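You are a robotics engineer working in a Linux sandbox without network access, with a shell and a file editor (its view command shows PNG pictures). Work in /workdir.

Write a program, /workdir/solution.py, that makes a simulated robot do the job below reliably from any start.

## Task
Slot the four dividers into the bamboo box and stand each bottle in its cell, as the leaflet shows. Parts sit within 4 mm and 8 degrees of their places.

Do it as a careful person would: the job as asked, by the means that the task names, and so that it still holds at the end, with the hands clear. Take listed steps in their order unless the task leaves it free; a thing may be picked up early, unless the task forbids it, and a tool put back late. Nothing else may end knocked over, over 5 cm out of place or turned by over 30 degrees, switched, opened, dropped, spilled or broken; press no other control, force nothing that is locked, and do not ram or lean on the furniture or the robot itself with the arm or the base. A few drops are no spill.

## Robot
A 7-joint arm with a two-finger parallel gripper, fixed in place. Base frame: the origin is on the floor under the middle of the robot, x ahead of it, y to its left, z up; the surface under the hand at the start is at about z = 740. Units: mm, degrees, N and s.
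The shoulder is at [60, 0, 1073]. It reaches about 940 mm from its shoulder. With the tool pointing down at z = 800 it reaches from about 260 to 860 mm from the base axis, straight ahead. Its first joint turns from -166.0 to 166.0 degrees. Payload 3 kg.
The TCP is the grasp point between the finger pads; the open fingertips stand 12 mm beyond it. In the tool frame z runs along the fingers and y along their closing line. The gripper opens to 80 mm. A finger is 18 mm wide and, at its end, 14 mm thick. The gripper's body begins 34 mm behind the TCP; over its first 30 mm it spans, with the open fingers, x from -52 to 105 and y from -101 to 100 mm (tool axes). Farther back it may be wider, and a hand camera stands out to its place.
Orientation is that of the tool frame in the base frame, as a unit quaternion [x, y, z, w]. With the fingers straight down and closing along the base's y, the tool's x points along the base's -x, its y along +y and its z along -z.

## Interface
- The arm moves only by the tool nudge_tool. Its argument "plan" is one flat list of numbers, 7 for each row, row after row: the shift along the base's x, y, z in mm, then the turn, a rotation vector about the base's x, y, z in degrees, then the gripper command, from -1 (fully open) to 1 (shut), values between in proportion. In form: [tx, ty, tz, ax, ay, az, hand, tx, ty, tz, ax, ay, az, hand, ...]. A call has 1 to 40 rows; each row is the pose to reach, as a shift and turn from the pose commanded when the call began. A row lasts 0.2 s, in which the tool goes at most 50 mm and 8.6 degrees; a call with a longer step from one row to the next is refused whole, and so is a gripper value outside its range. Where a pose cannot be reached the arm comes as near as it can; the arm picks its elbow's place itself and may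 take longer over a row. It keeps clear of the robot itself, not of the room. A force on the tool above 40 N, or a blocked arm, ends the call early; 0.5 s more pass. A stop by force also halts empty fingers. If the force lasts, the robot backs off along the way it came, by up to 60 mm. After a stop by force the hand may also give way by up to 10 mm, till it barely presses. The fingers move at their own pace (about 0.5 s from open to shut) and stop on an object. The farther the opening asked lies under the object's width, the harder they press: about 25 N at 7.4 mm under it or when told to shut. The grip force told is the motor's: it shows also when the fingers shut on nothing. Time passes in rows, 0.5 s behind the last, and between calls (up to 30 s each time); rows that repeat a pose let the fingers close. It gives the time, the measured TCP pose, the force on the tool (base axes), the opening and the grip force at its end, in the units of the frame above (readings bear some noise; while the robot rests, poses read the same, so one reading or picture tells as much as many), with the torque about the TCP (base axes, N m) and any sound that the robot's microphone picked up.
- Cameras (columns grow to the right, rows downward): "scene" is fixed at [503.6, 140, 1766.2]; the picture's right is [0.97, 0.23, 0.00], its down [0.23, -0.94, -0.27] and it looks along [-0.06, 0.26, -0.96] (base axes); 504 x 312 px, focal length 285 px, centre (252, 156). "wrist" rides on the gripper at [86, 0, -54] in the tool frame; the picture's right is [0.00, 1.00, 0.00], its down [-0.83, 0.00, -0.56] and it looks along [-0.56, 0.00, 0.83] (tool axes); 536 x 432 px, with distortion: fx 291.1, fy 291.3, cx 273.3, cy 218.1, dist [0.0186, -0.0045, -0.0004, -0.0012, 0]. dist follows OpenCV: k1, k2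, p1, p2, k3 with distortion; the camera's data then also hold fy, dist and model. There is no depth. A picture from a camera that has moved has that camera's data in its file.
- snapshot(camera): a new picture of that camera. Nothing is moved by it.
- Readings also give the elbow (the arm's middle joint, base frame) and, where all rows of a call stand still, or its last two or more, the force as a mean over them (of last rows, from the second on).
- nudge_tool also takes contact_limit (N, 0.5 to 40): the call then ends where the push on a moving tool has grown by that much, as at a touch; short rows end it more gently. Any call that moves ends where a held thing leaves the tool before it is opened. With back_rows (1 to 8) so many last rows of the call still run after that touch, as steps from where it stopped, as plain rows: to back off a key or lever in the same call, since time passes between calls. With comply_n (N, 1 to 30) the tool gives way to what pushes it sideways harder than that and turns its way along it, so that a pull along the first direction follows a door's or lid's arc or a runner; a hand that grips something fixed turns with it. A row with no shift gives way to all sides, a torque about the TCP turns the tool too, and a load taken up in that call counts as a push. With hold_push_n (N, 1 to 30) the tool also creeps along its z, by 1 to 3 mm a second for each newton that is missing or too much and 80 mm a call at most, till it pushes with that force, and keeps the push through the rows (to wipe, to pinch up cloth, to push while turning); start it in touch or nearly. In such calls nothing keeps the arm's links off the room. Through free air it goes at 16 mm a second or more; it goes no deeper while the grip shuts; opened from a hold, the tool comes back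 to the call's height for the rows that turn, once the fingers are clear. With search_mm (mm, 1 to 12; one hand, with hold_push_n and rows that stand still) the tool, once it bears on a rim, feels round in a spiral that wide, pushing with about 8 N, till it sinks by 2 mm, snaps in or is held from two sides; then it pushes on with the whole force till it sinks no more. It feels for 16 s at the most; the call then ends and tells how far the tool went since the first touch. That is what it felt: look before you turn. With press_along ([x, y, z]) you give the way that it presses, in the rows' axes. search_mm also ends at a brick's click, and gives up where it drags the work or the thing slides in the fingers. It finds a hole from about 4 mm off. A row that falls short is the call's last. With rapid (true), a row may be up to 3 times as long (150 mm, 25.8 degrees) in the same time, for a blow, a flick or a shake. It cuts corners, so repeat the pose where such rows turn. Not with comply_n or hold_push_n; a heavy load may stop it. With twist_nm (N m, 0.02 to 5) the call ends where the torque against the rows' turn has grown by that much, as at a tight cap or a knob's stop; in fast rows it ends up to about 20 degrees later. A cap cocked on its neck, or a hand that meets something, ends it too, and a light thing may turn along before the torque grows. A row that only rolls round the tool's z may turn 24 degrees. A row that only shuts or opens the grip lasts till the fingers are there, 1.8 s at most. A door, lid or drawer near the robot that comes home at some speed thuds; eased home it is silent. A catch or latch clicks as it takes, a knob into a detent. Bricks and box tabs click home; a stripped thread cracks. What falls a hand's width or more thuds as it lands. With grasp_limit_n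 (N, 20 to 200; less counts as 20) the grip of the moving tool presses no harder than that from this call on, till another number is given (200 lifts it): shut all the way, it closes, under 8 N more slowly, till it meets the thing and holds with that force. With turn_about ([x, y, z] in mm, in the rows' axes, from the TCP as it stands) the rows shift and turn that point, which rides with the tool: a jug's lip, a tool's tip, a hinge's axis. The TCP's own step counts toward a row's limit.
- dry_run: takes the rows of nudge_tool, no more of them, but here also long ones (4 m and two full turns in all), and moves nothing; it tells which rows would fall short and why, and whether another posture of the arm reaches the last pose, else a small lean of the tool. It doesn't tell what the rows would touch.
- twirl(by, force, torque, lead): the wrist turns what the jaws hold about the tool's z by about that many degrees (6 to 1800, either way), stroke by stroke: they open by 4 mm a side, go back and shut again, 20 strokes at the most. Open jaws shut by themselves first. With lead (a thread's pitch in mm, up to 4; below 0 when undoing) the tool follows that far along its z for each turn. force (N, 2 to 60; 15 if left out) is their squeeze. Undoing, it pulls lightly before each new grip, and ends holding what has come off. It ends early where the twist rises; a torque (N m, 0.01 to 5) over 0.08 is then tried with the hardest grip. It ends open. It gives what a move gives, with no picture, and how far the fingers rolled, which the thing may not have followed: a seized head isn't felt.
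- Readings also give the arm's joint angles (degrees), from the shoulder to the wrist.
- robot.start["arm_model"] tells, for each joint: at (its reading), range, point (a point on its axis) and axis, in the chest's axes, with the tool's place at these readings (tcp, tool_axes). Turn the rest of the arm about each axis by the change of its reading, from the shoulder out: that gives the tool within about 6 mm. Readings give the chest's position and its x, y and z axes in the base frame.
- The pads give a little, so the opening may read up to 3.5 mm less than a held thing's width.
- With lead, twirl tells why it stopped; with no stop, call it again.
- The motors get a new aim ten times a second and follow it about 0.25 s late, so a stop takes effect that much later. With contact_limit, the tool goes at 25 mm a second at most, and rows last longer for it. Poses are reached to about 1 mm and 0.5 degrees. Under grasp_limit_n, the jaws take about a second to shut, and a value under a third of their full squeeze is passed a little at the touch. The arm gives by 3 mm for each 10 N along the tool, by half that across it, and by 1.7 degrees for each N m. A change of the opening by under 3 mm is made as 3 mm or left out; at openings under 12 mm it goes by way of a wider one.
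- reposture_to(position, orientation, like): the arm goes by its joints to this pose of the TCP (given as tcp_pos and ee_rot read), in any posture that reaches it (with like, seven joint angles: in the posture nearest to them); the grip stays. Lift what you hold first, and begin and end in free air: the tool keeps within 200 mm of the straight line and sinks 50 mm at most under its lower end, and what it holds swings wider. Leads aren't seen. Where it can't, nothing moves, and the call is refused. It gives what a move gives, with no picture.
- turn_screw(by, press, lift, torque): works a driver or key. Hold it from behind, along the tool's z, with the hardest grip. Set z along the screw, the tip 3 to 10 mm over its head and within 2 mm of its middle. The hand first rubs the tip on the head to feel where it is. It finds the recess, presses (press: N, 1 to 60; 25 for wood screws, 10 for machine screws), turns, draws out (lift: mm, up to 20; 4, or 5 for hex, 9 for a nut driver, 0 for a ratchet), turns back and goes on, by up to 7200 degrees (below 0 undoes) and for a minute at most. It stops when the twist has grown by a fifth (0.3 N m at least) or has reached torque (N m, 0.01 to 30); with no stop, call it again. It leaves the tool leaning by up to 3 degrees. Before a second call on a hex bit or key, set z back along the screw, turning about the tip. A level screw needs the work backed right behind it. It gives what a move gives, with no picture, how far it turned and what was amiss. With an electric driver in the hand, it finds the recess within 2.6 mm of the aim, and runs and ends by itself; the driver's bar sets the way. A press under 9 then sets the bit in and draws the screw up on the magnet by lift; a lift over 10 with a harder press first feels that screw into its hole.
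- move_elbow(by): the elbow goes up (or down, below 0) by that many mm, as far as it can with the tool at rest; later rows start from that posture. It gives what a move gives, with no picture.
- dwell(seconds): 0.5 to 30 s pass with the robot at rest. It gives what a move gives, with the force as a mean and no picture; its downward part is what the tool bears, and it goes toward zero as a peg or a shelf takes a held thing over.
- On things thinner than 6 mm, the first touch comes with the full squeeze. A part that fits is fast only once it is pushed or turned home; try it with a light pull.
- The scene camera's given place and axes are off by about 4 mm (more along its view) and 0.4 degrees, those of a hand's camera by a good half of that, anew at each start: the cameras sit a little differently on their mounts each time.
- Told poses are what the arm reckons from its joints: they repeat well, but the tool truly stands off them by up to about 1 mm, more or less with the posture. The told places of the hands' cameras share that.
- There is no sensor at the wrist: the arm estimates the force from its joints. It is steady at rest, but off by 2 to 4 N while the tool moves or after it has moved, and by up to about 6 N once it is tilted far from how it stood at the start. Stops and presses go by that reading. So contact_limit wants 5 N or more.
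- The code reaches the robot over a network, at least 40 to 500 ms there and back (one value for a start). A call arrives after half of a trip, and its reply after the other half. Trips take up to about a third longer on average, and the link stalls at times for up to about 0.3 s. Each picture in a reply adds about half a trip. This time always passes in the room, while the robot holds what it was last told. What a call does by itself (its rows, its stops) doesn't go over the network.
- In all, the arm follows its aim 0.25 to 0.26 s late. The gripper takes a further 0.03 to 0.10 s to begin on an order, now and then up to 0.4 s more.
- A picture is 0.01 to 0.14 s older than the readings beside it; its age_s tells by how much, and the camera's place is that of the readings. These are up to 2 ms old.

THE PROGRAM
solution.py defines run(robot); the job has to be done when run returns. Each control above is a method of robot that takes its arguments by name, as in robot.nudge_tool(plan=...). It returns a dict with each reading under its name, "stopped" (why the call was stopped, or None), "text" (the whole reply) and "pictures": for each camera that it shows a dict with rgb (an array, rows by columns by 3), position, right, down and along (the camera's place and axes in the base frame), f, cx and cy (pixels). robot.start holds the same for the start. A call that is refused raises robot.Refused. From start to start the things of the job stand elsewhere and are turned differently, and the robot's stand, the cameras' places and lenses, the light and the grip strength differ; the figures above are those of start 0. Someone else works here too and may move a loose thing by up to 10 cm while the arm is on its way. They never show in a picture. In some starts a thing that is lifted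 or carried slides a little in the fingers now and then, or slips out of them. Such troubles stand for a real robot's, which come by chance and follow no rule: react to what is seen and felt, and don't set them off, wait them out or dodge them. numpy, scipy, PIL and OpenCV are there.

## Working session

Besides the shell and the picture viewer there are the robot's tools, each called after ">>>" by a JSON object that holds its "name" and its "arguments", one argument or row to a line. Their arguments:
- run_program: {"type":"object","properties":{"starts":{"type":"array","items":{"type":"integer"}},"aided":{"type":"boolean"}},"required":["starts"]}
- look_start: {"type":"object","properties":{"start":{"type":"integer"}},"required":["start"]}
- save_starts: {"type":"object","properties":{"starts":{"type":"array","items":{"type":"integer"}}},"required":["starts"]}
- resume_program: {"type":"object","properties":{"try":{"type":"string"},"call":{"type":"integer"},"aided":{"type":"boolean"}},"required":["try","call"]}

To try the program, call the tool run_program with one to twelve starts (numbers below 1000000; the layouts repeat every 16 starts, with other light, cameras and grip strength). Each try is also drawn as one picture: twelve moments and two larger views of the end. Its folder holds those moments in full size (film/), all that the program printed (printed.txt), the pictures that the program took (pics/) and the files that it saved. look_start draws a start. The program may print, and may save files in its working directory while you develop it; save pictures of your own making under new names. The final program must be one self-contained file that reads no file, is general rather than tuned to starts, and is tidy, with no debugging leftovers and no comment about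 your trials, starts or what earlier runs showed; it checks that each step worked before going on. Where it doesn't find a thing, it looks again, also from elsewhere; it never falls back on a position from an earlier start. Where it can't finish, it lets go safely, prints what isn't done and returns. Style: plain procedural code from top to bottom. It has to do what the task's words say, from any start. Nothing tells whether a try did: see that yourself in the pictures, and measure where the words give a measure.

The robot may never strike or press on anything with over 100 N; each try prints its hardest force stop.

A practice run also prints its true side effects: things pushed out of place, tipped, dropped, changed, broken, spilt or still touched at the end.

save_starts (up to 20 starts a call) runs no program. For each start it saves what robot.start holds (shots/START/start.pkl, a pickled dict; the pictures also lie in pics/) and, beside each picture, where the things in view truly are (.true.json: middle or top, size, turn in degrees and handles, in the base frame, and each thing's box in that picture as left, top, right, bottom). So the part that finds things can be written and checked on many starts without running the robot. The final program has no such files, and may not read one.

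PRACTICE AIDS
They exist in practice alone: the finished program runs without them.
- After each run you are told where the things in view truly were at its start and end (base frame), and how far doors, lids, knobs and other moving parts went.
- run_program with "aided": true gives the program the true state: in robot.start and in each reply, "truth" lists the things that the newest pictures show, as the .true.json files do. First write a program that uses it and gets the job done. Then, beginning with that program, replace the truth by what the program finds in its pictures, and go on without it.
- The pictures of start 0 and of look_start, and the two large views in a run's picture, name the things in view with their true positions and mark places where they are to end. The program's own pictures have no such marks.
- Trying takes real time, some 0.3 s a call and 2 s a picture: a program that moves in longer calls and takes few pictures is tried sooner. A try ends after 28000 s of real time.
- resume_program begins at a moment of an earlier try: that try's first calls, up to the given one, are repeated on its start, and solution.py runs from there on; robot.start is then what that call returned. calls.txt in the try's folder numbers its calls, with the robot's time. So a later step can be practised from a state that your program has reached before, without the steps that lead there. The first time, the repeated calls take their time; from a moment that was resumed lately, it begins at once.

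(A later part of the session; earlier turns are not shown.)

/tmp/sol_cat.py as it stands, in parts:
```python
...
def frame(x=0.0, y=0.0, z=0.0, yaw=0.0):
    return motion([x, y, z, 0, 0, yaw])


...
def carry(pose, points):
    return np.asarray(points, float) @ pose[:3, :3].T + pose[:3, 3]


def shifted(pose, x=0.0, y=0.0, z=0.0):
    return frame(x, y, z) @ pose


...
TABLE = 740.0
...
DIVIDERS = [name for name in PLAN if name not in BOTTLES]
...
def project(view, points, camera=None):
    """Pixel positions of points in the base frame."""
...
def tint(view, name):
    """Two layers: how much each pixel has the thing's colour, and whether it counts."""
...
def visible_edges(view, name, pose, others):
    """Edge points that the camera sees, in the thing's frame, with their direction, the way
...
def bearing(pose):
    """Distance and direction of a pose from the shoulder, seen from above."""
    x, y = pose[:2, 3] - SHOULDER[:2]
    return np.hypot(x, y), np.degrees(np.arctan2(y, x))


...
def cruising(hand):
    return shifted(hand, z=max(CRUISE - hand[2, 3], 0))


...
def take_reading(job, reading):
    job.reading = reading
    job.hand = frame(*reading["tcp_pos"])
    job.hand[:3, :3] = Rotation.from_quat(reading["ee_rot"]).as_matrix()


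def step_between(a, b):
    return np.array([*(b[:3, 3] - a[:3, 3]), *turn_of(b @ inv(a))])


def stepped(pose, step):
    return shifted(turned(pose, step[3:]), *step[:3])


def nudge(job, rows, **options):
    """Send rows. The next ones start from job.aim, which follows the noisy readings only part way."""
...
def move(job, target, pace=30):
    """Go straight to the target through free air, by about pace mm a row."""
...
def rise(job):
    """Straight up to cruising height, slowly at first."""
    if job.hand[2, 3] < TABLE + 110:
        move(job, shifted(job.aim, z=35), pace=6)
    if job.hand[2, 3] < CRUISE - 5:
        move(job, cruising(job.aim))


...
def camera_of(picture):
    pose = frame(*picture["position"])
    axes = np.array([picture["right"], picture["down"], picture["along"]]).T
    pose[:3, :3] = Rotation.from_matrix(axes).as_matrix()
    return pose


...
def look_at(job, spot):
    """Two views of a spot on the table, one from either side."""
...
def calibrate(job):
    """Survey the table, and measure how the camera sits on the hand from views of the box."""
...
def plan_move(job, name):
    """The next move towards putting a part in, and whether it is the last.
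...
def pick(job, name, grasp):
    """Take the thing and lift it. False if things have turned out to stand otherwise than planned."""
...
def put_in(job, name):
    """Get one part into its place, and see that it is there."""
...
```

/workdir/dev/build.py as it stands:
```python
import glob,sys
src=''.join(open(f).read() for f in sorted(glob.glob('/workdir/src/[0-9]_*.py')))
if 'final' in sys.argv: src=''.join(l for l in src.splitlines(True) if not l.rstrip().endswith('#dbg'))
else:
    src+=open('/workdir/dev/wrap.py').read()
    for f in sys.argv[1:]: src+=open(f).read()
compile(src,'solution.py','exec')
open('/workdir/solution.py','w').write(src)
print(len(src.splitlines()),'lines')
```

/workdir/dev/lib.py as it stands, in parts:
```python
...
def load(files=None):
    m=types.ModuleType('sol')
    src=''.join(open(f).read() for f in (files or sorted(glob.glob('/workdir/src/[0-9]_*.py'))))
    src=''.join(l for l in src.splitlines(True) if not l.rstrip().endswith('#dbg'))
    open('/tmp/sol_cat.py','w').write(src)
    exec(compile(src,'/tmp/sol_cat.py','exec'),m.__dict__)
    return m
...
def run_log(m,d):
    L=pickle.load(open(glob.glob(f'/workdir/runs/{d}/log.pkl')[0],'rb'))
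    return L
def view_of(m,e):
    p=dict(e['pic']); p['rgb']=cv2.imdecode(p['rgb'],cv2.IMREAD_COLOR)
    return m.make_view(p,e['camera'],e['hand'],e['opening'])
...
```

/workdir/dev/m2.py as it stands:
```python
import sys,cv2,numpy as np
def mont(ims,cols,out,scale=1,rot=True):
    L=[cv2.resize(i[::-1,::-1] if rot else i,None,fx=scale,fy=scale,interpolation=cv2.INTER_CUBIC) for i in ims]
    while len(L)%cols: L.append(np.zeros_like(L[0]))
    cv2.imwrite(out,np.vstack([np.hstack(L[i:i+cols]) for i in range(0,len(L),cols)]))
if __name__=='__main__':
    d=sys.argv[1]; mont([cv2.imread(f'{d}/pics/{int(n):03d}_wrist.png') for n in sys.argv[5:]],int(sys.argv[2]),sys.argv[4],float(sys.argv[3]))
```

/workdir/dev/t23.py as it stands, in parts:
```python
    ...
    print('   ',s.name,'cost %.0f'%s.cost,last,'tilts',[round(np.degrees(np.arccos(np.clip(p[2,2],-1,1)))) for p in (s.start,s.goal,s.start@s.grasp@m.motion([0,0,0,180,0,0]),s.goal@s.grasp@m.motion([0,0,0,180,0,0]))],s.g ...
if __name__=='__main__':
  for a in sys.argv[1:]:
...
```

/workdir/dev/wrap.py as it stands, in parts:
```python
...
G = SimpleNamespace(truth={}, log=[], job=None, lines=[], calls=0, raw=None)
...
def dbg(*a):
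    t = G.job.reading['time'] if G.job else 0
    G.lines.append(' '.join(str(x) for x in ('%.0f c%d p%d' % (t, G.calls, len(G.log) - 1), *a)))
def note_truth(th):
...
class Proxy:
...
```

```bash
cd /workdir; cat dev/t22.py dev/drops.py; cat > dev/multi_tail.py <<'EOF'

def run(robot):
    note_truth(robot.start.get('truth')); robot = Proxy(robot)
    job = SimpleNamespace(robot=robot, poses={}, lost={}, placed=[], held=None, opening=80, failed_grasps=[])
    take_reading(job, robot.start); job.aim = job.hand
    job.mount = job.told_mount = inv(job.hand) @ camera_of(robot.start["pictures"]["wrist"])
    scene = camera_of(robot.start["pictures"]["scene"])
    job.ahead = bearing(scene @ frame(z=(TABLE - scene[2, 3]) / scene[2, 2]))[1]
    rng = np.random.default_rng(int(robot.start['pictures']['wrist']['rgb'].sum()))
    cases = []
    try:
        calibrate(job)
        first = rng.integers(0, 4)
        for k, name in enumerate(DIVIDERS):
            if k < first:
                put_in(job, name); continue
            step, _ = plan_move(job, name)
            if not pick(job, name, step.grasp): break
            if rng.random() < 0.4:
                goal = cruising(step.goal @ step.grasp); st = step_between(job.aim, goal)
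                move(job, stepped(job.aim, st * rng.random() * min(1, 100 / norm(st[3:]))))
            else: move(job, shifted(job.aim, z=-rng.uniform(0, 80)))
            last = job.hand @ job.in_hand; job.held = None; job.poses.pop(name)
            tw = job.hand[:3, 1] * rng.uniform(-8, 8)
            job.opening = 0; nudge(job, [np.r_[0, 0, 0, -tw]])
            take_reading(job, robot.nudge_tool(plan=[0, 0, 10, *map(float, tw * 0.5), 0.75, 0, 0, 40, *map(float, tw * 1.4), 0.75, 0, 0, 70, *map(float, tw * 2), 0.75])); job.aim = job.hand
            job.opening = 0; rise(job)
            look_at(job, last)
            cases.append((name, len(G.log) - 2, last))
            c = np.array(G.truth[name]['centre']); print(name, c, G.truth[name]['tilt'])
            if k < 3 and norm(c[:2] - job.poses[DIVIDERS[k + 1]][:2, 3]) < 60 and c[2] > 765: break
    except Exception:
        import traceback; print(traceback.format_exc()[-300:])
    open('dbg.txt', 'w').write('\n'.join(G.lines) + '\n')
    pickle.dump(G.log, open('log.pkl', 'wb')); pickle.dump(cases, open('cases.pkl', 'wb'))
EOF
python3 dev/build.py dev/multi_tail.py
```

```text
from lib import *
from crop import crop
m=load(); ims=[]
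for a in sys.argv[1:]:
    r,ks,name=a.split(':'); name=[n for n in NAMES if n.startswith(name)][0]
    L=run_log(m,r); ks=[int(k) for k in ks.split(',')]; V=[view_of(m,L[k]) for k in ks]; e=L[ks[-1]]
    oth={n:p for n,p in e['poses'].items() if n!=name}; T=e['truth'][name]
    t=time.time(); p,q=m.search_anyhow(V,name,oth,np.array(T['centre'][:2])+[30,-40],150)
    print(a,'q %.2f'%q,'d',m.carry(p,(0,0,m.BOTTLES[name][4]/2))-T['centre'],'tilt',T['tilt'],round(np.degrees(np.arccos(p[2,2]))),'t %.0f'%(time.time()-t))
    for v in V[:2]: ims.append(crop(m,v,[(name,p,(0,255,0),oth)],200,60))
mont(ims,6,'a.png',1,False)
from lib import *
import re
m=load(); ims=[]; CASES=[]
for d in sorted(glob.glob(f'../runs/{sys.argv[1]}*')):
    r=d.split('/')[-1]; L=run_log(m,r)
    for l in open(d+'/dbg.txt'):
        if 'FORCED' in l:
            k=int(l.split()[2][1:])+1; name=l.split('DROP ')[1].split(' [')[0]
            if k+1>=len(L): continue
            T=[t for t in L[k+1]['truth'].values() if ('divider' in t['name'])==('divider' in name) and t['tilt']] or [L[k+1]['truth'][name]]
            print(r,k,name,l.split('[')[1].split(']')[0],[(t['centre'],t['tilt']) for t in T])
            v=view_of(m,L[k+1]); c=m.project(v,np.array([T[0]['centre']],float))[0]; h=85; S=300; s=S/2/h
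            ims.append(cv2.warpAffine(np.clip(v['rgb']*200,0,255).astype(np.uint8)[...,::-1],np.array([[s,0,S/2-s*c[0]],[0,s,S/2-s*c[1]]]),(S,S),flags=cv2.INTER_CUBIC))
mont(ims,4,'a.png',1,False)
1463 lines
```

>>> {"name": "run_program", "arguments": {
  "starts": [0,1,2,3,5,7,8,9,11,12,14,15],
  "aided": true
}}

```text
start 0: the program ran to its end; ended at 133 s after 65 calls; force stops 0; side effects: none; picture: runs/022_start0/film.png
truly, at the start (base frame, mm): bamboo box middle [356.0, 438.0, 759.0], turned -39.0 degrees; long divider middle [290.0, 700.0, 771.0], turned -45.0 degrees; short divider middle [262.0, 672.0, 771.0], turned -45.0 degrees; short divider middle [233.0, 643.0, 771.0], turned -45.0 degrees; short divider middle [205.0, 615.0, 771.0], turned -45.0 degrees; perfume bottle middle [507.0, 611.0, 784.0], turned -62.0 degrees; cleanser bottle middle [536.0, 439.0, 789.0], turned 85.0 degrees; foundation bottle middle [800.0, 297.0, 788.0], turned 88.0 degrees; sunscreen bottle middle [609.0, 370.0, 785.0], turned 18.0 degrees; cologne bottle middle [573.0, 183.0, 779.0], turned -44.0 degrees; hair oil bottle middle [610.0, 492.0, 782.0], turned 50.0 degrees; nail polish bottle middle [707.0, 440.0, 780.0], turned 155.0 degrees; nail polish bottle middle [344.0, 300.0, 780.0], turned -128.0 degrees
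truly, at the end (base frame, mm): bamboo box middle [356.0, 438.0, 759.0], turned -39.0 degrees; long divider middle [328.0, 469.0, 790.0], turned -40.0 degrees; short divider middle [455.0, 499.0, 742.0], turned 32.0 degrees; short divider middle [235.0, 599.0, 769.0], turned -45.0 degrees; short divider middle [203.0, 613.0, 771.0], turned -45.0 degrees; perfume bottle middle [507.0, 611.0, 784.0], turned -62.0 degrees; cleanser bottle middle [536.0, 439.0, 789.0], turned 85.0 degrees; foundation bottle middle [800.0, 297.0, 788.0], turned 88.0 degrees; sunscreen bottle middle [609.0, 370.0, 785.0], turned 18.0 degrees; cologne bottle middle [573.0, 183.0, 779.0], turned -44.0 degrees; hair oil bottle middle [610.0, 492.0, 782.0], turned 50.0 degrees; nail polish bottle middle [707.0, 440.0, 780.0], turned 155.0 degrees; nail polish bottle middle [344.0, 300.0, 780.0], turned -128.0 degrees; leaflet middle [735.0, 630.0, 873.0], turned -45.0 degrees
long divider [328. 469. 790.] 12
short divider 1 [455. 499. 742.] 90
short divider 2 [232. 642. 771.] 9

start 1: the program ran to its end; ended at 200 s after 92 calls; force stops 0; side effects: none; picture: runs/022_start1/film.png
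truly, at the start (base frame, mm): bamboo box middle [476.0, 409.0, 759.0], turned 35.0 degrees; long divider middle [361.0, 700.0, 771.0], turned -45.0 degrees; short divider middle [332.0, 672.0, 771.0], turned -45.0 degrees; short divider middle [304.0, 643.0, 771.0], turned -45.0 degrees; short divider middle [276.0, 615.0, 771.0], turned -45.0 degrees; perfume bottle middle [704.0, 266.0, 784.0], turned -114.0 degrees; cleanser bottle middle [563.0, 273.0, 789.0], turned 34.0 degrees; foundation bottle middle [736.0, 199.0, 788.0], turned 27.0 degrees; sunscreen bottle middle [457.0, 572.0, 785.0], turned -1.0 degrees; cologne bottle middle [637.0, 462.0, 779.0], turned 141.0 degrees; hair oil bottle middle [770.0, 63.0, 782.0], turned 16.0 degrees; nail polish bottle middle [363.0, 551.0, 780.0], turned -80.0 degrees; nail polish bottle middle [806.0, 414.0, 780.0], turned -110.0 degrees
truly, at the end (base frame, mm): bamboo box middle [479.0, 411.0, 759.0], turned 35.0 degrees; long divider middle [483.0, 404.0, 771.0], turned 35.0 degrees; short divider middle [445.0, 388.0, 771.0], turned 125.0 degrees; short divider middle [330.0, 617.0, 771.0], turned -45.0 degrees; short divider middle [276.0, 615.0, 771.0], turned -45.0 degrees; perfume bottle middle [704.0, 266.0, 784.0], turned -114.0 degrees; cleanser bottle middle [563.0, 273.0, 789.0], turned 34.0 degrees; foundation bottle middle [736.0, 199.0, 788.0], turned 27.0 degrees; sunscreen bottle middle [457.0, 572.0, 785.0], turned -1.0 degrees; cologne bottle middle [637.0, 462.0, 779.0], turned 141.0 degrees; hair oil bottle middle [770.0, 63.0, 782.0], turned 16.0 degrees; nail polish bottle middle [363.0, 551.0, 780.0], turned -80.0 degrees; nail polish bottle middle [806.0, 414.0, 780.0], turned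 -110.0 degrees; leaflet middle [663.0, 747.0, 873.0], turned -36.0 degrees
short divider 2 [330. 618. 771.] 0

start 2: the program ran to its end; ended at 240 s after 102 calls; force stops 0; side effects: none; picture: runs/022_start2/film.png
truly, at the start (base frame, mm): bamboo box middle [408.0, 557.0, 759.0], turned 131.0 degrees; long divider middle [219.0, 700.0, 771.0], turned -45.0 degrees; short divider middle [191.0, 672.0, 771.0], turned -45.0 degrees; short divider middle [163.0, 643.0, 771.0], turned -45.0 degrees; short divider middle [134.0, 615.0, 771.0], turned -45.0 degrees; perfume bottle middle [390.0, 408.0, 784.0], turned -18.0 degrees; cleanser bottle middle [777.0, 368.0, 789.0], turned -27.0 degrees; foundation bottle middle [564.0, 127.0, 788.0], turned -136.0 degrees; sunscreen bottle middle [424.0, 328.0, 785.0], turned 98.0 degrees; cologne bottle middle [482.0, 279.0, 779.0], turned -76.0 degrees; hair oil bottle middle [654.0, 384.0, 782.0], turned -87.0 degrees; nail polish bottle middle [324.0, 316.0, 780.0], turned -24.0 degrees; nail polish bottle middle [458.0, 169.0, 780.0], turned 159.0 degrees
truly, at the end (base frame, mm): bamboo box middle [406.0, 560.0, 759.0], turned 132.0 degrees; long divider middle [412.0, 565.0, 771.0], turned 132.0 degrees; short divider middle [433.0, 530.0, 771.0], turned -138.0 degrees; short divider middle [222.0, 637.0, 760.0], turned -65.0 degrees; short divider middle [143.0, 605.0, 771.0], turned -45.0 degrees; perfume bottle middle [390.0, 408.0, 784.0], turned -18.0 degrees; cleanser bottle middle [777.0, 368.0, 789.0], turned -27.0 degrees; foundation bottle middle [564.0, 127.0, 788.0], turned -136.0 degrees; sunscreen bottle middle [424.0, 328.0, 785.0], turned 98.0 degrees;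 cologne bottle middle [482.0, 279.0, 779.0], turned -76.0 degrees; hair oil bottle middle [654.0, 384.0, 782.0], turned -87.0 degrees; nail polish bottle middle [324.0, 316.0, 780.0], turned -24.0 degrees; nail polish bottle middle [458.0, 169.0, 780.0], turned 159.0 degrees; leaflet middle [545.0, 741.0, 873.0], turned -30.0 degrees
short divider 2 [222. 637. 760.] 96
short divider 3 [143. 605. 771.] 0

start 3: the program ran to its end; ended at 207 s after 90 calls; force stops 0; side effects: none; picture: runs/022_start3/film.png
truly, at the start (base frame, mm): bamboo box middle [299.0, 470.0, 759.0], turned 108.0 degrees; long divider middle [184.0, 735.0, 771.0], turned -45.0 degrees; short divider middle [156.0, 707.0, 771.0], turned -45.0 degrees; short divider middle [127.0, 679.0, 771.0], turned -45.0 degrees; short divider middle [99.0, 651.0, 771.0], turned -45.0 degrees; perfume bottle middle [601.0, 445.0, 784.0], turned -146.0 degrees; cleanser bottle middle [486.0, 154.0, 789.0], turned -134.0 degrees; foundation bottle middle [676.0, 376.0, 788.0], turned 155.0 degrees; sunscreen bottle middle [398.0, 309.0, 785.0], turned 45.0 degrees; cologne bottle middle [604.0, 283.0, 779.0], turned -125.0 degrees; hair oil bottle middle [465.0, 244.0, 782.0], turned -19.0 degrees; nail polish bottle middle [505.0, 510.0, 780.0], turned 8.0 degrees; nail polish bottle middle [332.0, 254.0, 780.0], turned -137.0 degrees
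truly, at the end (base frame, mm): bamboo box middle [299.0, 473.0, 759.0], turned 108.0 degrees; long divider middle [307.0, 475.0, 771.0], turned 108.0 degrees; short divider middle [134.0, 673.0, 771.0], turned -45.0 degrees; short divider middle [99.0, 651.0, 771.0], turned -45.0 degrees; perfume bottle middle [601.0, 445.0, 784.0], turned -146.0 degrees; cleanser bottle middle [486.0, 154.0, 789.0], turned -134.0 degrees; foundation bottle middle [676.0, 376.0, 788.0], turned 155.0 degrees; sunscreen bottle middle [398.0, 309.0, 785.0], turned 45.0 degrees; cologne bottle middle [604.0, 283.0, 779.0], turned -125.0 degrees; hair oil bottle middle [465.0, 244.0, 782.0], turned -19.0 degrees; nail polish bottle middle [505.0, 510.0, 780.0], turned 8.0 degrees; leaflet middle [550.0, 713.0, 873.0], turned -44.0 degrees
short divider 2 [134. 673. 771.] 0

start 5: the program ran to its end; ended at 84 s after 32 calls; force stops 0; side effects: none; picture: runs/022_start5/film.png
truly, at the start (base frame, mm): bamboo box middle [442.0, 483.0, 759.0], turned -119.0 degrees; long divider middle [255.0, 735.0, 771.0], turned -45.0 degrees; short divider middle [226.0, 707.0, 771.0], turned -45.0 degrees; short divider middle [198.0, 679.0, 771.0], turned -45.0 degrees; short divider middle [170.0, 651.0, 771.0], turned -45.0 degrees; perfume bottle middle [720.0, 381.0, 784.0], turned 174.0 degrees; cleanser bottle middle [515.0, 296.0, 789.0], turned -107.0 degrees; foundation bottle middle [662.0, 511.0, 788.0], turned 87.0 degrees; sunscreen bottle middle [282.0, 384.0, 785.0], turned 124.0 degrees; cologne bottle middle [625.0, 266.0, 779.0], turned 18.0 degrees; hair oil bottle middle [774.0, 239.0, 782.0], turned -140.0 degrees; nail polish bottle middle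 [654.0, 331.0, 780.0], turned 131.0 degrees; nail polish bottle middle [656.0, 191.0, 780.0], turned -121.0 degrees
truly, at the end (base frame, mm): bamboo box middle [442.0, 483.0, 759.0], turned -119.0 degrees; long divider middle [254.0, 735.0, 771.0], turned -45.0 degrees; short divider middle [226.0, 707.0, 771.0], turned -45.0 degrees; short divider middle [198.0, 679.0, 771.0], turned -45.0 degrees; short divider middle [170.0, 651.0, 771.0], turned -45.0 degrees; perfume bottle middle [720.0, 381.0, 784.0], turned 174.0 degrees; cleanser bottle middle [515.0, 296.0, 789.0], turned -107.0 degrees; foundation bottle middle [662.0, 511.0, 788.0], turned 87.0 degrees; cologne bottle middle [625.0, 266.0, 779.0], turned 18.0 degrees; hair oil bottle middle [774.0, 239.0, 782.0], turned -140.0 degrees; nail polish bottle middle [654.0, 331.0, 780.0], turned 131.0 degrees; nail polish bottle middle [656.0, 191.0, 780.0], turned -121.0 degrees; leaflet middle [541.0, 783.0, 873.0], turned -42.0 degrees
long divider [254. 735. 771.] 0

start 7: the program ran to its end; ended at 96 s after 34 calls; force stops 0; side effects: none; picture: runs/022_start7/film.png
truly, at the start (base frame, mm): bamboo box middle [272.0, 547.0, 759.0], turned -67.0 degrees; long divider middle [184.0, 806.0, 771.0], turned -45.0 degrees; short divider middle [155.0, 778.0, 771.0], turned -45.0 degrees; short divider middle [127.0, 750.0, 771.0], turned -45.0 degrees; short divider middle [99.0, 721.0, 771.0], turned -45.0 degrees; perfume bottle middle [743.0, 523.0, 784.0], turned -161.0 degrees; cleanser bottle middle [542.0, 497.0, 789.0], turned 34.0 degrees; foundation bottle middle [629.0, 407.0, 788.0], turned 79.0 degrees; sunscreen bottle middle [394.0, 287.0, 785.0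], turned -47.0 degrees; cologne bottle middle [491.0, 329.0, 779.0], turned 16.0 degrees; hair oil bottle middle [396.0, 401.0, 782.0], turned -53.0 degrees; nail polish bottle middle [438.0, 576.0, 780.0], turned -78.0 degrees; nail polish bottle middle [493.0, 420.0, 780.0], turned 45.0 degrees
truly, at the end (base frame, mm): bamboo box middle [272.0, 547.0, 759.0], turned -67.0 degrees; long divider middle [193.0, 801.0, 771.0], turned -45.0 degrees; short divider middle [155.0, 778.0, 771.0], turned -45.0 degrees; short divider middle [127.0, 750.0, 771.0], turned -45.0 degrees; short divider middle [99.0, 721.0, 771.0], turned -45.0 degrees; perfume bottle middle [743.0, 523.0, 784.0], turned -161.0 degrees; cleanser bottle middle [542.0, 497.0, 789.0], turned 34.0 degrees; foundation bottle middle [629.0, 407.0, 788.0], turned 79.0 degrees; sunscreen bottle middle [394.0, 287.0, 785.0], turned -47.0 degrees; cologne bottle middle [491.0, 329.0, 779.0], turned 16.0 degrees; hair oil bottle middle [396.0, 401.0, 782.0], turned -53.0 degrees; nail polish bottle middle [438.0, 576.0, 780.0], turned -78.0 degrees; nail polish bottle middle [493.0, 420.0, 780.0], turned 45.0 degrees
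long divider [193. 801. 771.] 12

start 8: the program ran to its end; ended at 185 s after 82 calls; force stops 0; side effects: none; picture: runs/022_start8/film.png
truly, at the start (base frame, mm): bamboo box middle [389.0, 333.0, 759.0], turned -172.0 degrees; long divider middle [254.0, 665.0, 771.0], turned -45.0 degrees; short divider middle [226.0, 636.0, 771.0], turned -45.0 degrees; short divider middle [198.0, 608.0, 771.0], turned -45.0 degrees; short divider middle [170.0, 580.0, 771.0], turned -45.0 degrees; perfume bottle middle [481.0, 488.0, 784.0], turned 35.0 degrees; cleanser bottle middle [631.0, 81.0, 789.0], turned 70.0 degrees; foundation bottle middle [532.0, 227.0, 788.0], turned 175.0 degrees; sunscreen bottle middle [377.0, 553.0, 785.0], turned -30.0 degrees; cologne bottle middle [738.0, 290.0, 779.0], turned 48.0 degrees; hair oil bottle middle [454.0, 146.0, 782.0], turned 115.0 degrees; nail polish bottle middle [722.0, 50.0, 780.0], turned -84.0 degrees; nail polish bottle middle [575.0, 145.0, 780.0], turned -78.0 degrees
truly, at the end (base frame, mm): bamboo box middle [386.0, 333.0, 759.0], turned -172.0 degrees; long divider middle [386.0, 341.0, 771.0], turned -172.0 degrees; short divider middle [427.0, 339.0, 771.0], turned -82.0 degrees; short divider middle [270.0, 490.0, 763.0], turned -55.0 degrees; short divider middle [170.0, 580.0, 771.0], turned -45.0 degrees; perfume bottle middle [481.0, 488.0, 784.0], turned 35.0 degrees; cleanser bottle middle [631.0, 81.0, 789.0], turned 70.0 degrees; foundation bottle middle [532.0, 227.0, 788.0], turned 175.0 degrees; sunscreen bottle middle [377.0, 553.0, 785.0], turned -30.0 degrees; cologne bottle middle [738.0, 290.0, 779.0], turned 48.0 degrees; hair oil bottle middle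 [454.0, 146.0, 782.0], turned 115.0 degrees; nail polish bottle middle [722.0, 50.0, 780.0], turned -84.0 degrees; nail polish bottle middle [575.0, 145.0, 780.0], turned -78.0 degrees; leaflet middle [605.0, 688.0, 873.0], turned -56.0 degrees
short divider 2 [170. 580. 771.] 0

start 9: the program ran to its end; ended at 215 s after 108 calls; force stops 0; side effects: none; picture: runs/022_start9/film.png
truly, at the start (base frame, mm): bamboo box middle [510.0, 561.0, 759.0], turned 49.0 degrees; long divider middle [396.0, 735.0, 771.0], turned -45.0 degrees; short divider middle [368.0, 707.0, 771.0], turned -45.0 degrees; short divider middle [339.0, 679.0, 771.0], turned -45.0 degrees; short divider middle [311.0, 651.0, 771.0], turned -45.0 degrees; perfume bottle middle [792.0, 284.0, 784.0], turned -57.0 degrees; cleanser bottle middle [738.0, 222.0, 789.0], turned 80.0 degrees; foundation bottle middle [629.0, 195.0, 788.0], turned -145.0 degrees; sunscreen bottle middle [518.0, 304.0, 785.0], turned -107.0 degrees; cologne bottle middle [713.0, 338.0, 779.0], turned 168.0 degrees; hair oil bottle middle [624.0, 366.0, 782.0], turned -34.0 degrees; nail polish bottle middle [653.0, 466.0, 780.0], turned -141.0 degrees; nail polish bottle middle [814.0, 118.0, 780.0], turned 124.0 degrees
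truly, at the end (base frame, mm): bamboo box middle [512.0, 563.0, 759.0], turned 49.0 degrees; long divider middle [518.0, 558.0, 771.0], turned 49.0 degrees; short divider middle [485.0, 533.0, 771.0], turned 139.0 degrees; short divider middle [338.0, 679.0, 771.0], turned -45.0 degrees; short divider middle [311.0, 651.0, 771.0], turned -45.0 degrees; perfume bottle middle [792.0, 284.0, 784.0], turned -57.0 degrees; cleanser bottle middle [738.0, 222.0, 789.0], turned 80.0 degrees; foundation bottle middle [629.0, 195.0, 788.0], turned -145.0 degrees; sunscreen bottle middle [518.0, 304.0, 785.0], turned -107.0 degrees; cologne bottle middle [713.0, 338.0, 779.0], turned 168.0 degrees; hair oil bottle middle [624.0, 366.0, 782.0], turned -34.0 degrees; nail polish bottle middle [653.0, 466.0, 780.0], turned -141.0 degrees; nail polish bottle middle [814.0, 118.0, 780.0], turned 124.0 degrees; leaflet middle [699.0, 769.0, 873.0], turned -37.0 degrees
short divider 2 [338. 679. 771.] 1

start 11: the program ran to its end; ended at 135 s after 62 calls; force stops 0; side effects: none; picture: runs/022_start11/film.png
truly, at the start (base frame, mm): bamboo box middle [561.0, 358.0, 759.0], turned 96.0 degrees; long divider middle [550.0, 590.0, 771.0], turned -90.0 degrees; short divider middle [510.0, 590.0, 771.0], turned -90.0 degrees; short divider middle [470.0, 590.0, 771.0], turned -90.0 degrees; short divider middle [430.0, 590.0, 771.0], turned -90.0 degrees; perfume bottle middle [351.0, 163.0, 784.0], turned 179.0 degrees; cleanser bottle middle [652.0, -160.0, 789.0], turned -86.0 degrees; foundation bottle middle [491.0, -100.0, 788.0], turned -108.0 degrees; sunscreen bottle middle [483.0, 122.0, 785.0], turned -143.0 degrees; cologne bottle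 middle [574.0, 177.0, 779.0], turned -155.0 degrees; hair oil bottle middle [390.0, 33.0, 782.0], turned 25.0 degrees; nail polish bottle middle [349.0, -46.0, 780.0], turned 104.0 degrees; nail polish bottle middle [404.0, 346.0, 780.0], turned 29.0 degrees; leaflet middle [798.0, 246.0, 873.0], turned -80.0 degrees
truly, at the end (base frame, mm): bamboo box middle [560.0, 361.0, 759.0], turned 96.0 degrees; long divider middle [568.0, 362.0, 771.0], turned 96.0 degrees; short divider middle [511.0, 571.0, 771.0], turned -90.0 degrees; short divider middle [470.0, 590.0, 771.0], turned -90.0 degrees; short divider middle [430.0, 590.0, 771.0], turned -90.0 degrees; perfume bottle middle [351.0, 163.0, 784.0], turned 179.0 degrees; cleanser bottle middle [652.0, -160.0, 789.0], turned -86.0 degrees; foundation bottle middle [491.0, -100.0, 788.0], turned -108.0 degrees; sunscreen bottle middle [483.0, 122.0, 785.0], turned -143.0 degrees; cologne bottle middle [574.0, 177.0, 779.0], turned -155.0 degrees; hair oil bottle middle [390.0, 33.0, 782.0], turned 25.0 degrees; nail polish bottle middle [349.0, -46.0, 780.0], turned 104.0 degrees; nail polish bottle middle [404.0, 346.0, 780.0], turned 29.0 degrees; leaflet middle [798.0, 246.0, 873.0], turned -80.0 degrees
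short divider 1 [511. 571. 771.] 0

start 12: the program ran to its end; ended at 220 s after 84 calls; force stops 0; side effects: none; picture: runs/022_start12/film.png
truly, at the start (base frame, mm): bamboo box middle [418.0, 485.0, 759.0], turned -15.0 degrees; long divider middle [255.0, 665.0, 771.0], turned -45.0 degrees; short divider middle [226.0, 636.0, 771.0], turned -45.0 degrees; short divider middle [198.0, 608.0, 771.0], turned -45.0 degrees; short divider middle [170.0, 580.0, 771.0], turned -45.0 degrees; perfume bottle middle [746.0, 139.0, 784.0], turned 109.0 degrees; cleanser bottle middle [476.0, 275.0, 789.0], turned 153.0 degrees; foundation bottle middle [582.0, 385.0, 788.0], turned 178.0 degrees; sunscreen bottle middle [243.0, 377.0, 785.0], turned 18.0 degrees; cologne bottle middle [537.0, 303.0, 779.0], turned 130.0 degrees; hair oil bottle middle [597.0, 112.0, 782.0], turned 125.0 degrees; nail polish bottle middle [365.0, 271.0, 780.0], turned 128.0 degrees; nail polish bottle middle [462.0, 134.0, 780.0], turned -147.0 degrees; leaflet middle [623.0, 647.0, 873.0], turned -50.0 degrees
truly, at the end (base frame, mm): bamboo box middle [420.0, 484.0, 759.0], turned -15.0 degrees; long divider middle [418.0, 477.0, 771.0], turned -15.0 degrees; short divider middle [381.0, 495.0, 771.0], turned 75.0 degrees; short divider middle [109.0, 563.0, 753.0], turned -140.0 degrees; short divider middle [173.0, 581.0, 771.0], turned -45.0 degrees; perfume bottle middle [746.0, 139.0, 784.0], turned 109.0 degrees; cleanser bottle middle [476.0, 275.0, 789.0], turned 153.0 degrees; foundation bottle middle [582.0, 385.0, 788.0], turned 178.0 degrees; sunscreen bottle middle [243.0, 377.0, 785.0], turned 18.0 degrees; cologne bottle middle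 [537.0, 303.0, 779.0], turned 130.0 degrees; hair oil bottle middle [597.0, 112.0, 782.0], turned 125.0 degrees; nail polish bottle middle [365.0, 271.0, 780.0], turned 128.0 degrees; nail polish bottle middle [462.0, 134.0, 780.0], turned -147.0 degrees; leaflet middle [623.0, 647.0, 873.0], turned -50.0 degrees
short divider 2 [173. 581. 771.] 12

start 14: the program ran to its end; ended at 165 s after 80 calls; force stops 0; side effects: none; picture: runs/022_start14/film.png
truly, at the start (base frame, mm): bamboo box middle [399.0, 582.0, 759.0], turned 145.0 degrees; long divider middle [254.0, 806.0, 771.0], turned -45.0 degrees; short divider middle [226.0, 778.0, 771.0], turned -45.0 degrees; short divider middle [198.0, 750.0, 771.0], turned -45.0 degrees; short divider middle [170.0, 721.0, 771.0], turned -45.0 degrees; perfume bottle middle [466.0, 349.0, 784.0], turned -83.0 degrees; cleanser bottle middle [554.0, 633.0, 789.0], turned -121.0 degrees; foundation bottle middle [640.0, 522.0, 788.0], turned 89.0 degrees; sunscreen bottle middle [297.0, 520.0, 785.0], turned -148.0 degrees; cologne bottle middle [550.0, 302.0, 779.0], turned -57.0 degrees; hair oil bottle middle [803.0, 329.0, 782.0], turned 97.0 degrees; nail polish bottle middle [363.0, 441.0, 780.0], turned -88.0 degrees; nail polish bottle middle [654.0, 356.0, 780.0], turned -180.0 degrees
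truly, at the end (base frame, mm): bamboo box middle [396.0, 585.0, 759.0], turned 145.0 degrees; long divider middle [401.0, 591.0, 771.0], turned 145.0 degrees; short divider middle [393.0, 746.0, 763.0], turned 81.0 degrees; short divider middle [303.0, 709.0, 742.0], turned -108.0 degrees; short divider middle [170.0, 721.0, 771.0], turned -45.0 degrees; perfume bottle middle [466.0, 349.0, 784.0], turned -83.0 degrees; cleanser bottle middle [554.0, 633.0, 789.0], turned -121.0 degrees; foundation bottle middle [640.0, 522.0, 788.0], turned 89.0 degrees; sunscreen bottle middle [297.0, 520.0, 785.0], turned -148.0 degrees; cologne bottle middle [550.0, 302.0, 779.0], turned -57.0 degrees; hair oil bottle middle [803.0, 329.0, 782.0], turned 97.0 degrees; nail polish bottle middle [363.0, 441.0, 780.0], turned -88.0 degrees; nail polish bottle middle [654.0, 356.0, 780.0], turned -180.0 degrees; leaflet middle [681.0, 710.0, 873.0], turned -44.0 degrees
short divider 1 [393. 746. 763.] 180
short divider 2 [198. 750. 771.] 0

start 15: the program ran to its end; ended at 117 s after 48 calls; force stops 0; side effects: none; picture: runs/022_start15/film.png
truly, at the start (base frame, mm): bamboo box middle [460.0, 463.0, 759.0], turned 61.0 degrees; long divider middle [255.0, 735.0, 771.0], turned -45.0 degrees; short divider middle [226.0, 707.0, 771.0], turned -45.0 degrees; short divider middle [198.0, 679.0, 771.0], turned -45.0 degrees; short divider middle [170.0, 651.0, 771.0], turned -45.0 degrees; perfume bottle middle [407.0, 260.0, 784.0], turned 116.0 degrees; cleanser bottle middle [525.0, 269.0, 789.0], turned 166.0 degrees; foundation bottle middle [797.0, 392.0, 788.0], turned 42.0 degrees; sunscreen bottle middle [357.0, 593.0, 785.0], turned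 98.0 degrees; cologne bottle middle [560.0, 380.0, 779.0], turned -79.0 degrees; hair oil bottle middle [639.0, 348.0, 782.0], turned -42.0 degrees; nail polish bottle middle [748.0, 256.0, 780.0], turned -40.0 degrees; nail polish bottle middle [240.0, 554.0, 780.0], turned 139.0 degrees; leaflet middle [624.0, 678.0, 873.0], turned -41.0 degrees
truly, at the end (base frame, mm): bamboo box middle [460.0, 463.0, 759.0], turned 61.0 degrees; long divider middle [386.0, 538.0, 742.0], turned 48.0 degrees; short divider middle [231.0, 704.0, 771.0], turned -45.0 degrees; short divider middle [198.0, 679.0, 771.0], turned -45.0 degrees; short divider middle [170.0, 651.0, 771.0], turned -45.0 degrees; cleanser bottle middle [525.0, 269.0, 789.0], turned 166.0 degrees; foundation bottle middle [797.0, 392.0, 788.0], turned 42.0 degrees; sunscreen bottle middle [357.0, 593.0, 785.0], turned 98.0 degrees; cologne bottle middle [560.0, 380.0, 779.0], turned -79.0 degrees; hair oil bottle middle [639.0, 348.0, 782.0], turned -42.0 degrees; nail polish bottle middle [748.0, 256.0, 780.0], turned -40.0 degrees; nail polish bottle middle [240.0, 554.0, 780.0], turned 139.0 degrees; leaflet middle [624.0, 678.0, 873.0], turned -41.0 degrees
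long divider [386. 538. 742.] 90
short divider 1 [231. 704. 771.] 1
```

```bash
cd /workdir/dev; cat > dcases.py <<'EOF'
from lib import *
import pickle
def cases(m):
    out=[]
    for d in sorted(glob.glob('../runs/022_*/cases.pkl')):
        r=d.split('/')[2]; L=run_log(m,r)
        for j,(name,k,last) in enumerate(pickle.load(open(d,'rb'))): out.append((r,k,name,last[:2,3],j))
    for d in sorted(glob.glob('../runs/019_*')):
        r=d.split('/')[-1]
        for l in open(d+'/dbg.txt'):
            if 'FORCED' in l:
                out.append((r,int(l.split()[2][1:])+1,l.split('DROP ')[1].split(' [')[0],np.array([float(x) for x in l.split('[')[1].split(']')[0].split()[:2]]),0))
    return out
def cropv(m,v,c3,h=90,S=220,things=()):
    c=m.project(v,np.array([c3],float))[0]; s=S/2/h
    im=cv2.warpAffine(np.clip(v['rgb']*200,0,255).astype(np.uint8)[...,::-1],np.array([[s,0,S/2-s*c[0]],[0,s,S/2-s*c[1]]]),(S,S),flags=cv2.INTER_CUBIC)
    for n,p,oth in things:
        l=m.visible_edges(v,n,p,oth)[0]
        if len(l):
            for q in (m.project(v,m.carry(p,l))-c)*s+S/2: cv2.circle(im,(int(round(q[0])),int(round(q[1]))),0,(0,255,0),-1)
    return im
if __name__=='__main__':
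    m=load(); ims=[]
    for i,(r,k,name,c,j) in enumerate(cases(m)):
        L=run_log(m,r); v=view_of(m,L[k+1]); im=cropv(m,v,[*c,750],130,220); cv2.putText(im,f'{i} {r[-7:]} {name[0]}{name[-1]}',(2,12),0,0.45,(0,0,255),1); ims.append(im)
    mont(ims,7,'a.png',1,False)
EOF
python3 dcases.py
```

```text
(no output)
```

View /workdir/dev/a.png

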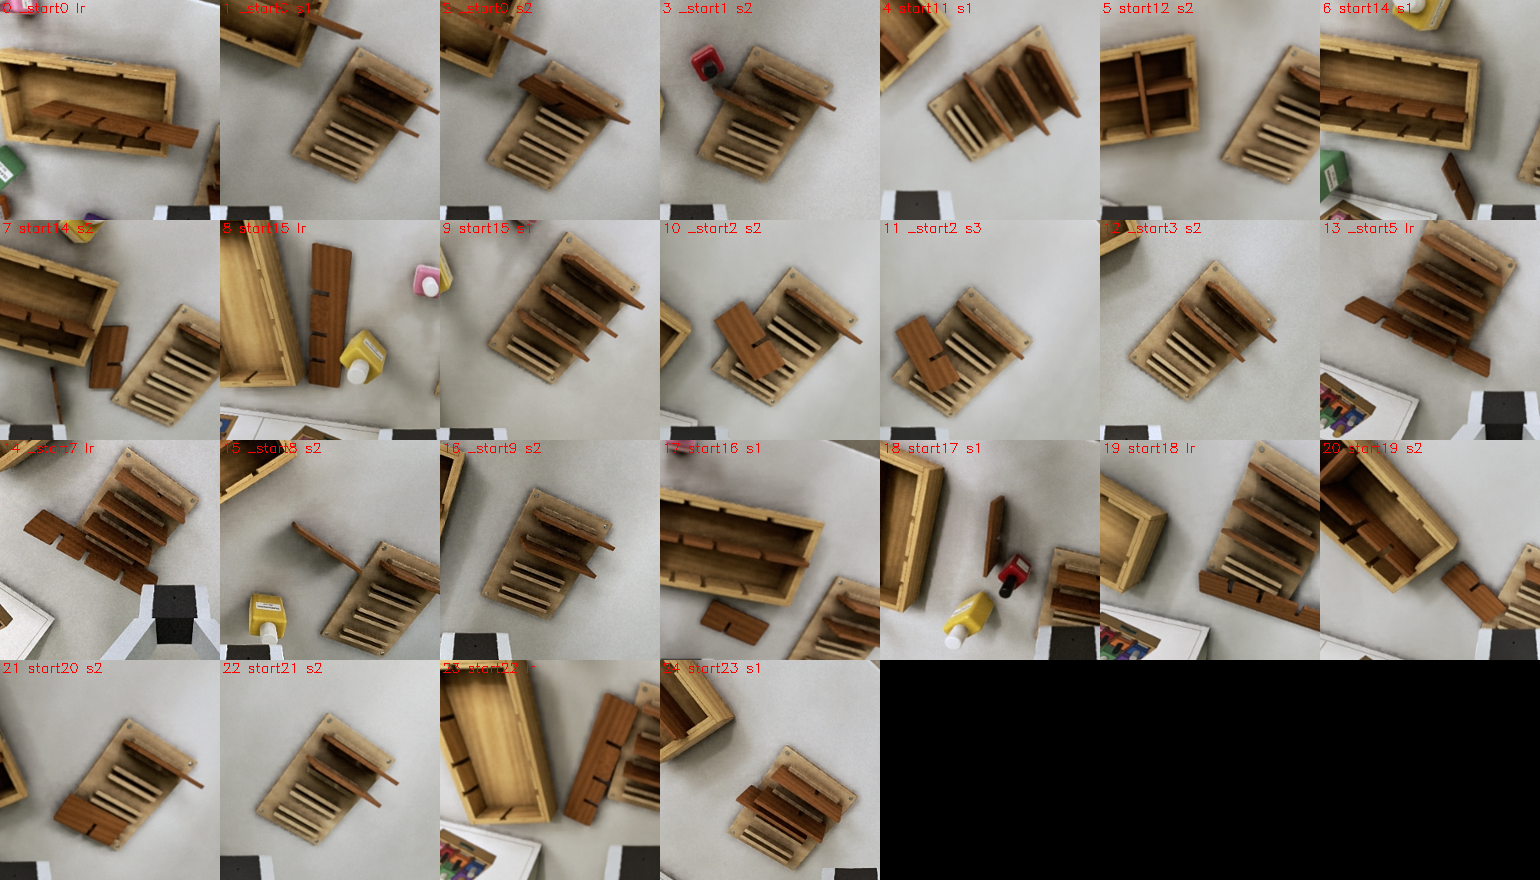

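```bash
cd /workdir/dev; cat > t29.py <<'EOF'
from dcases import *
m=load(); C=cases(m); ims=[]
for i in (0,5,7,10,14,20,24):
    r,k,name,c,j=C[i]; L=run_log(m,r); v=view_of(m,L[k+1])
    a=cropv(m,v,[*c,750],130,220); h,s,val=cv2.split(v['hsv'])
    row=[a]
    for im in (m.tint(v,name)[...,0]*1.27,np.clip((h-10)/35,0,1)*1.27,s*1.27):
        row.append(cropv(m,{**v,'rgb':np.dstack([im]*3)},[*c,750],130,220))
    ims.append(np.vstack(row))
cv2.imwrite('a.png',np.hstack(ims))
EOF
python3 t29.py
```

```text
(no output)
```

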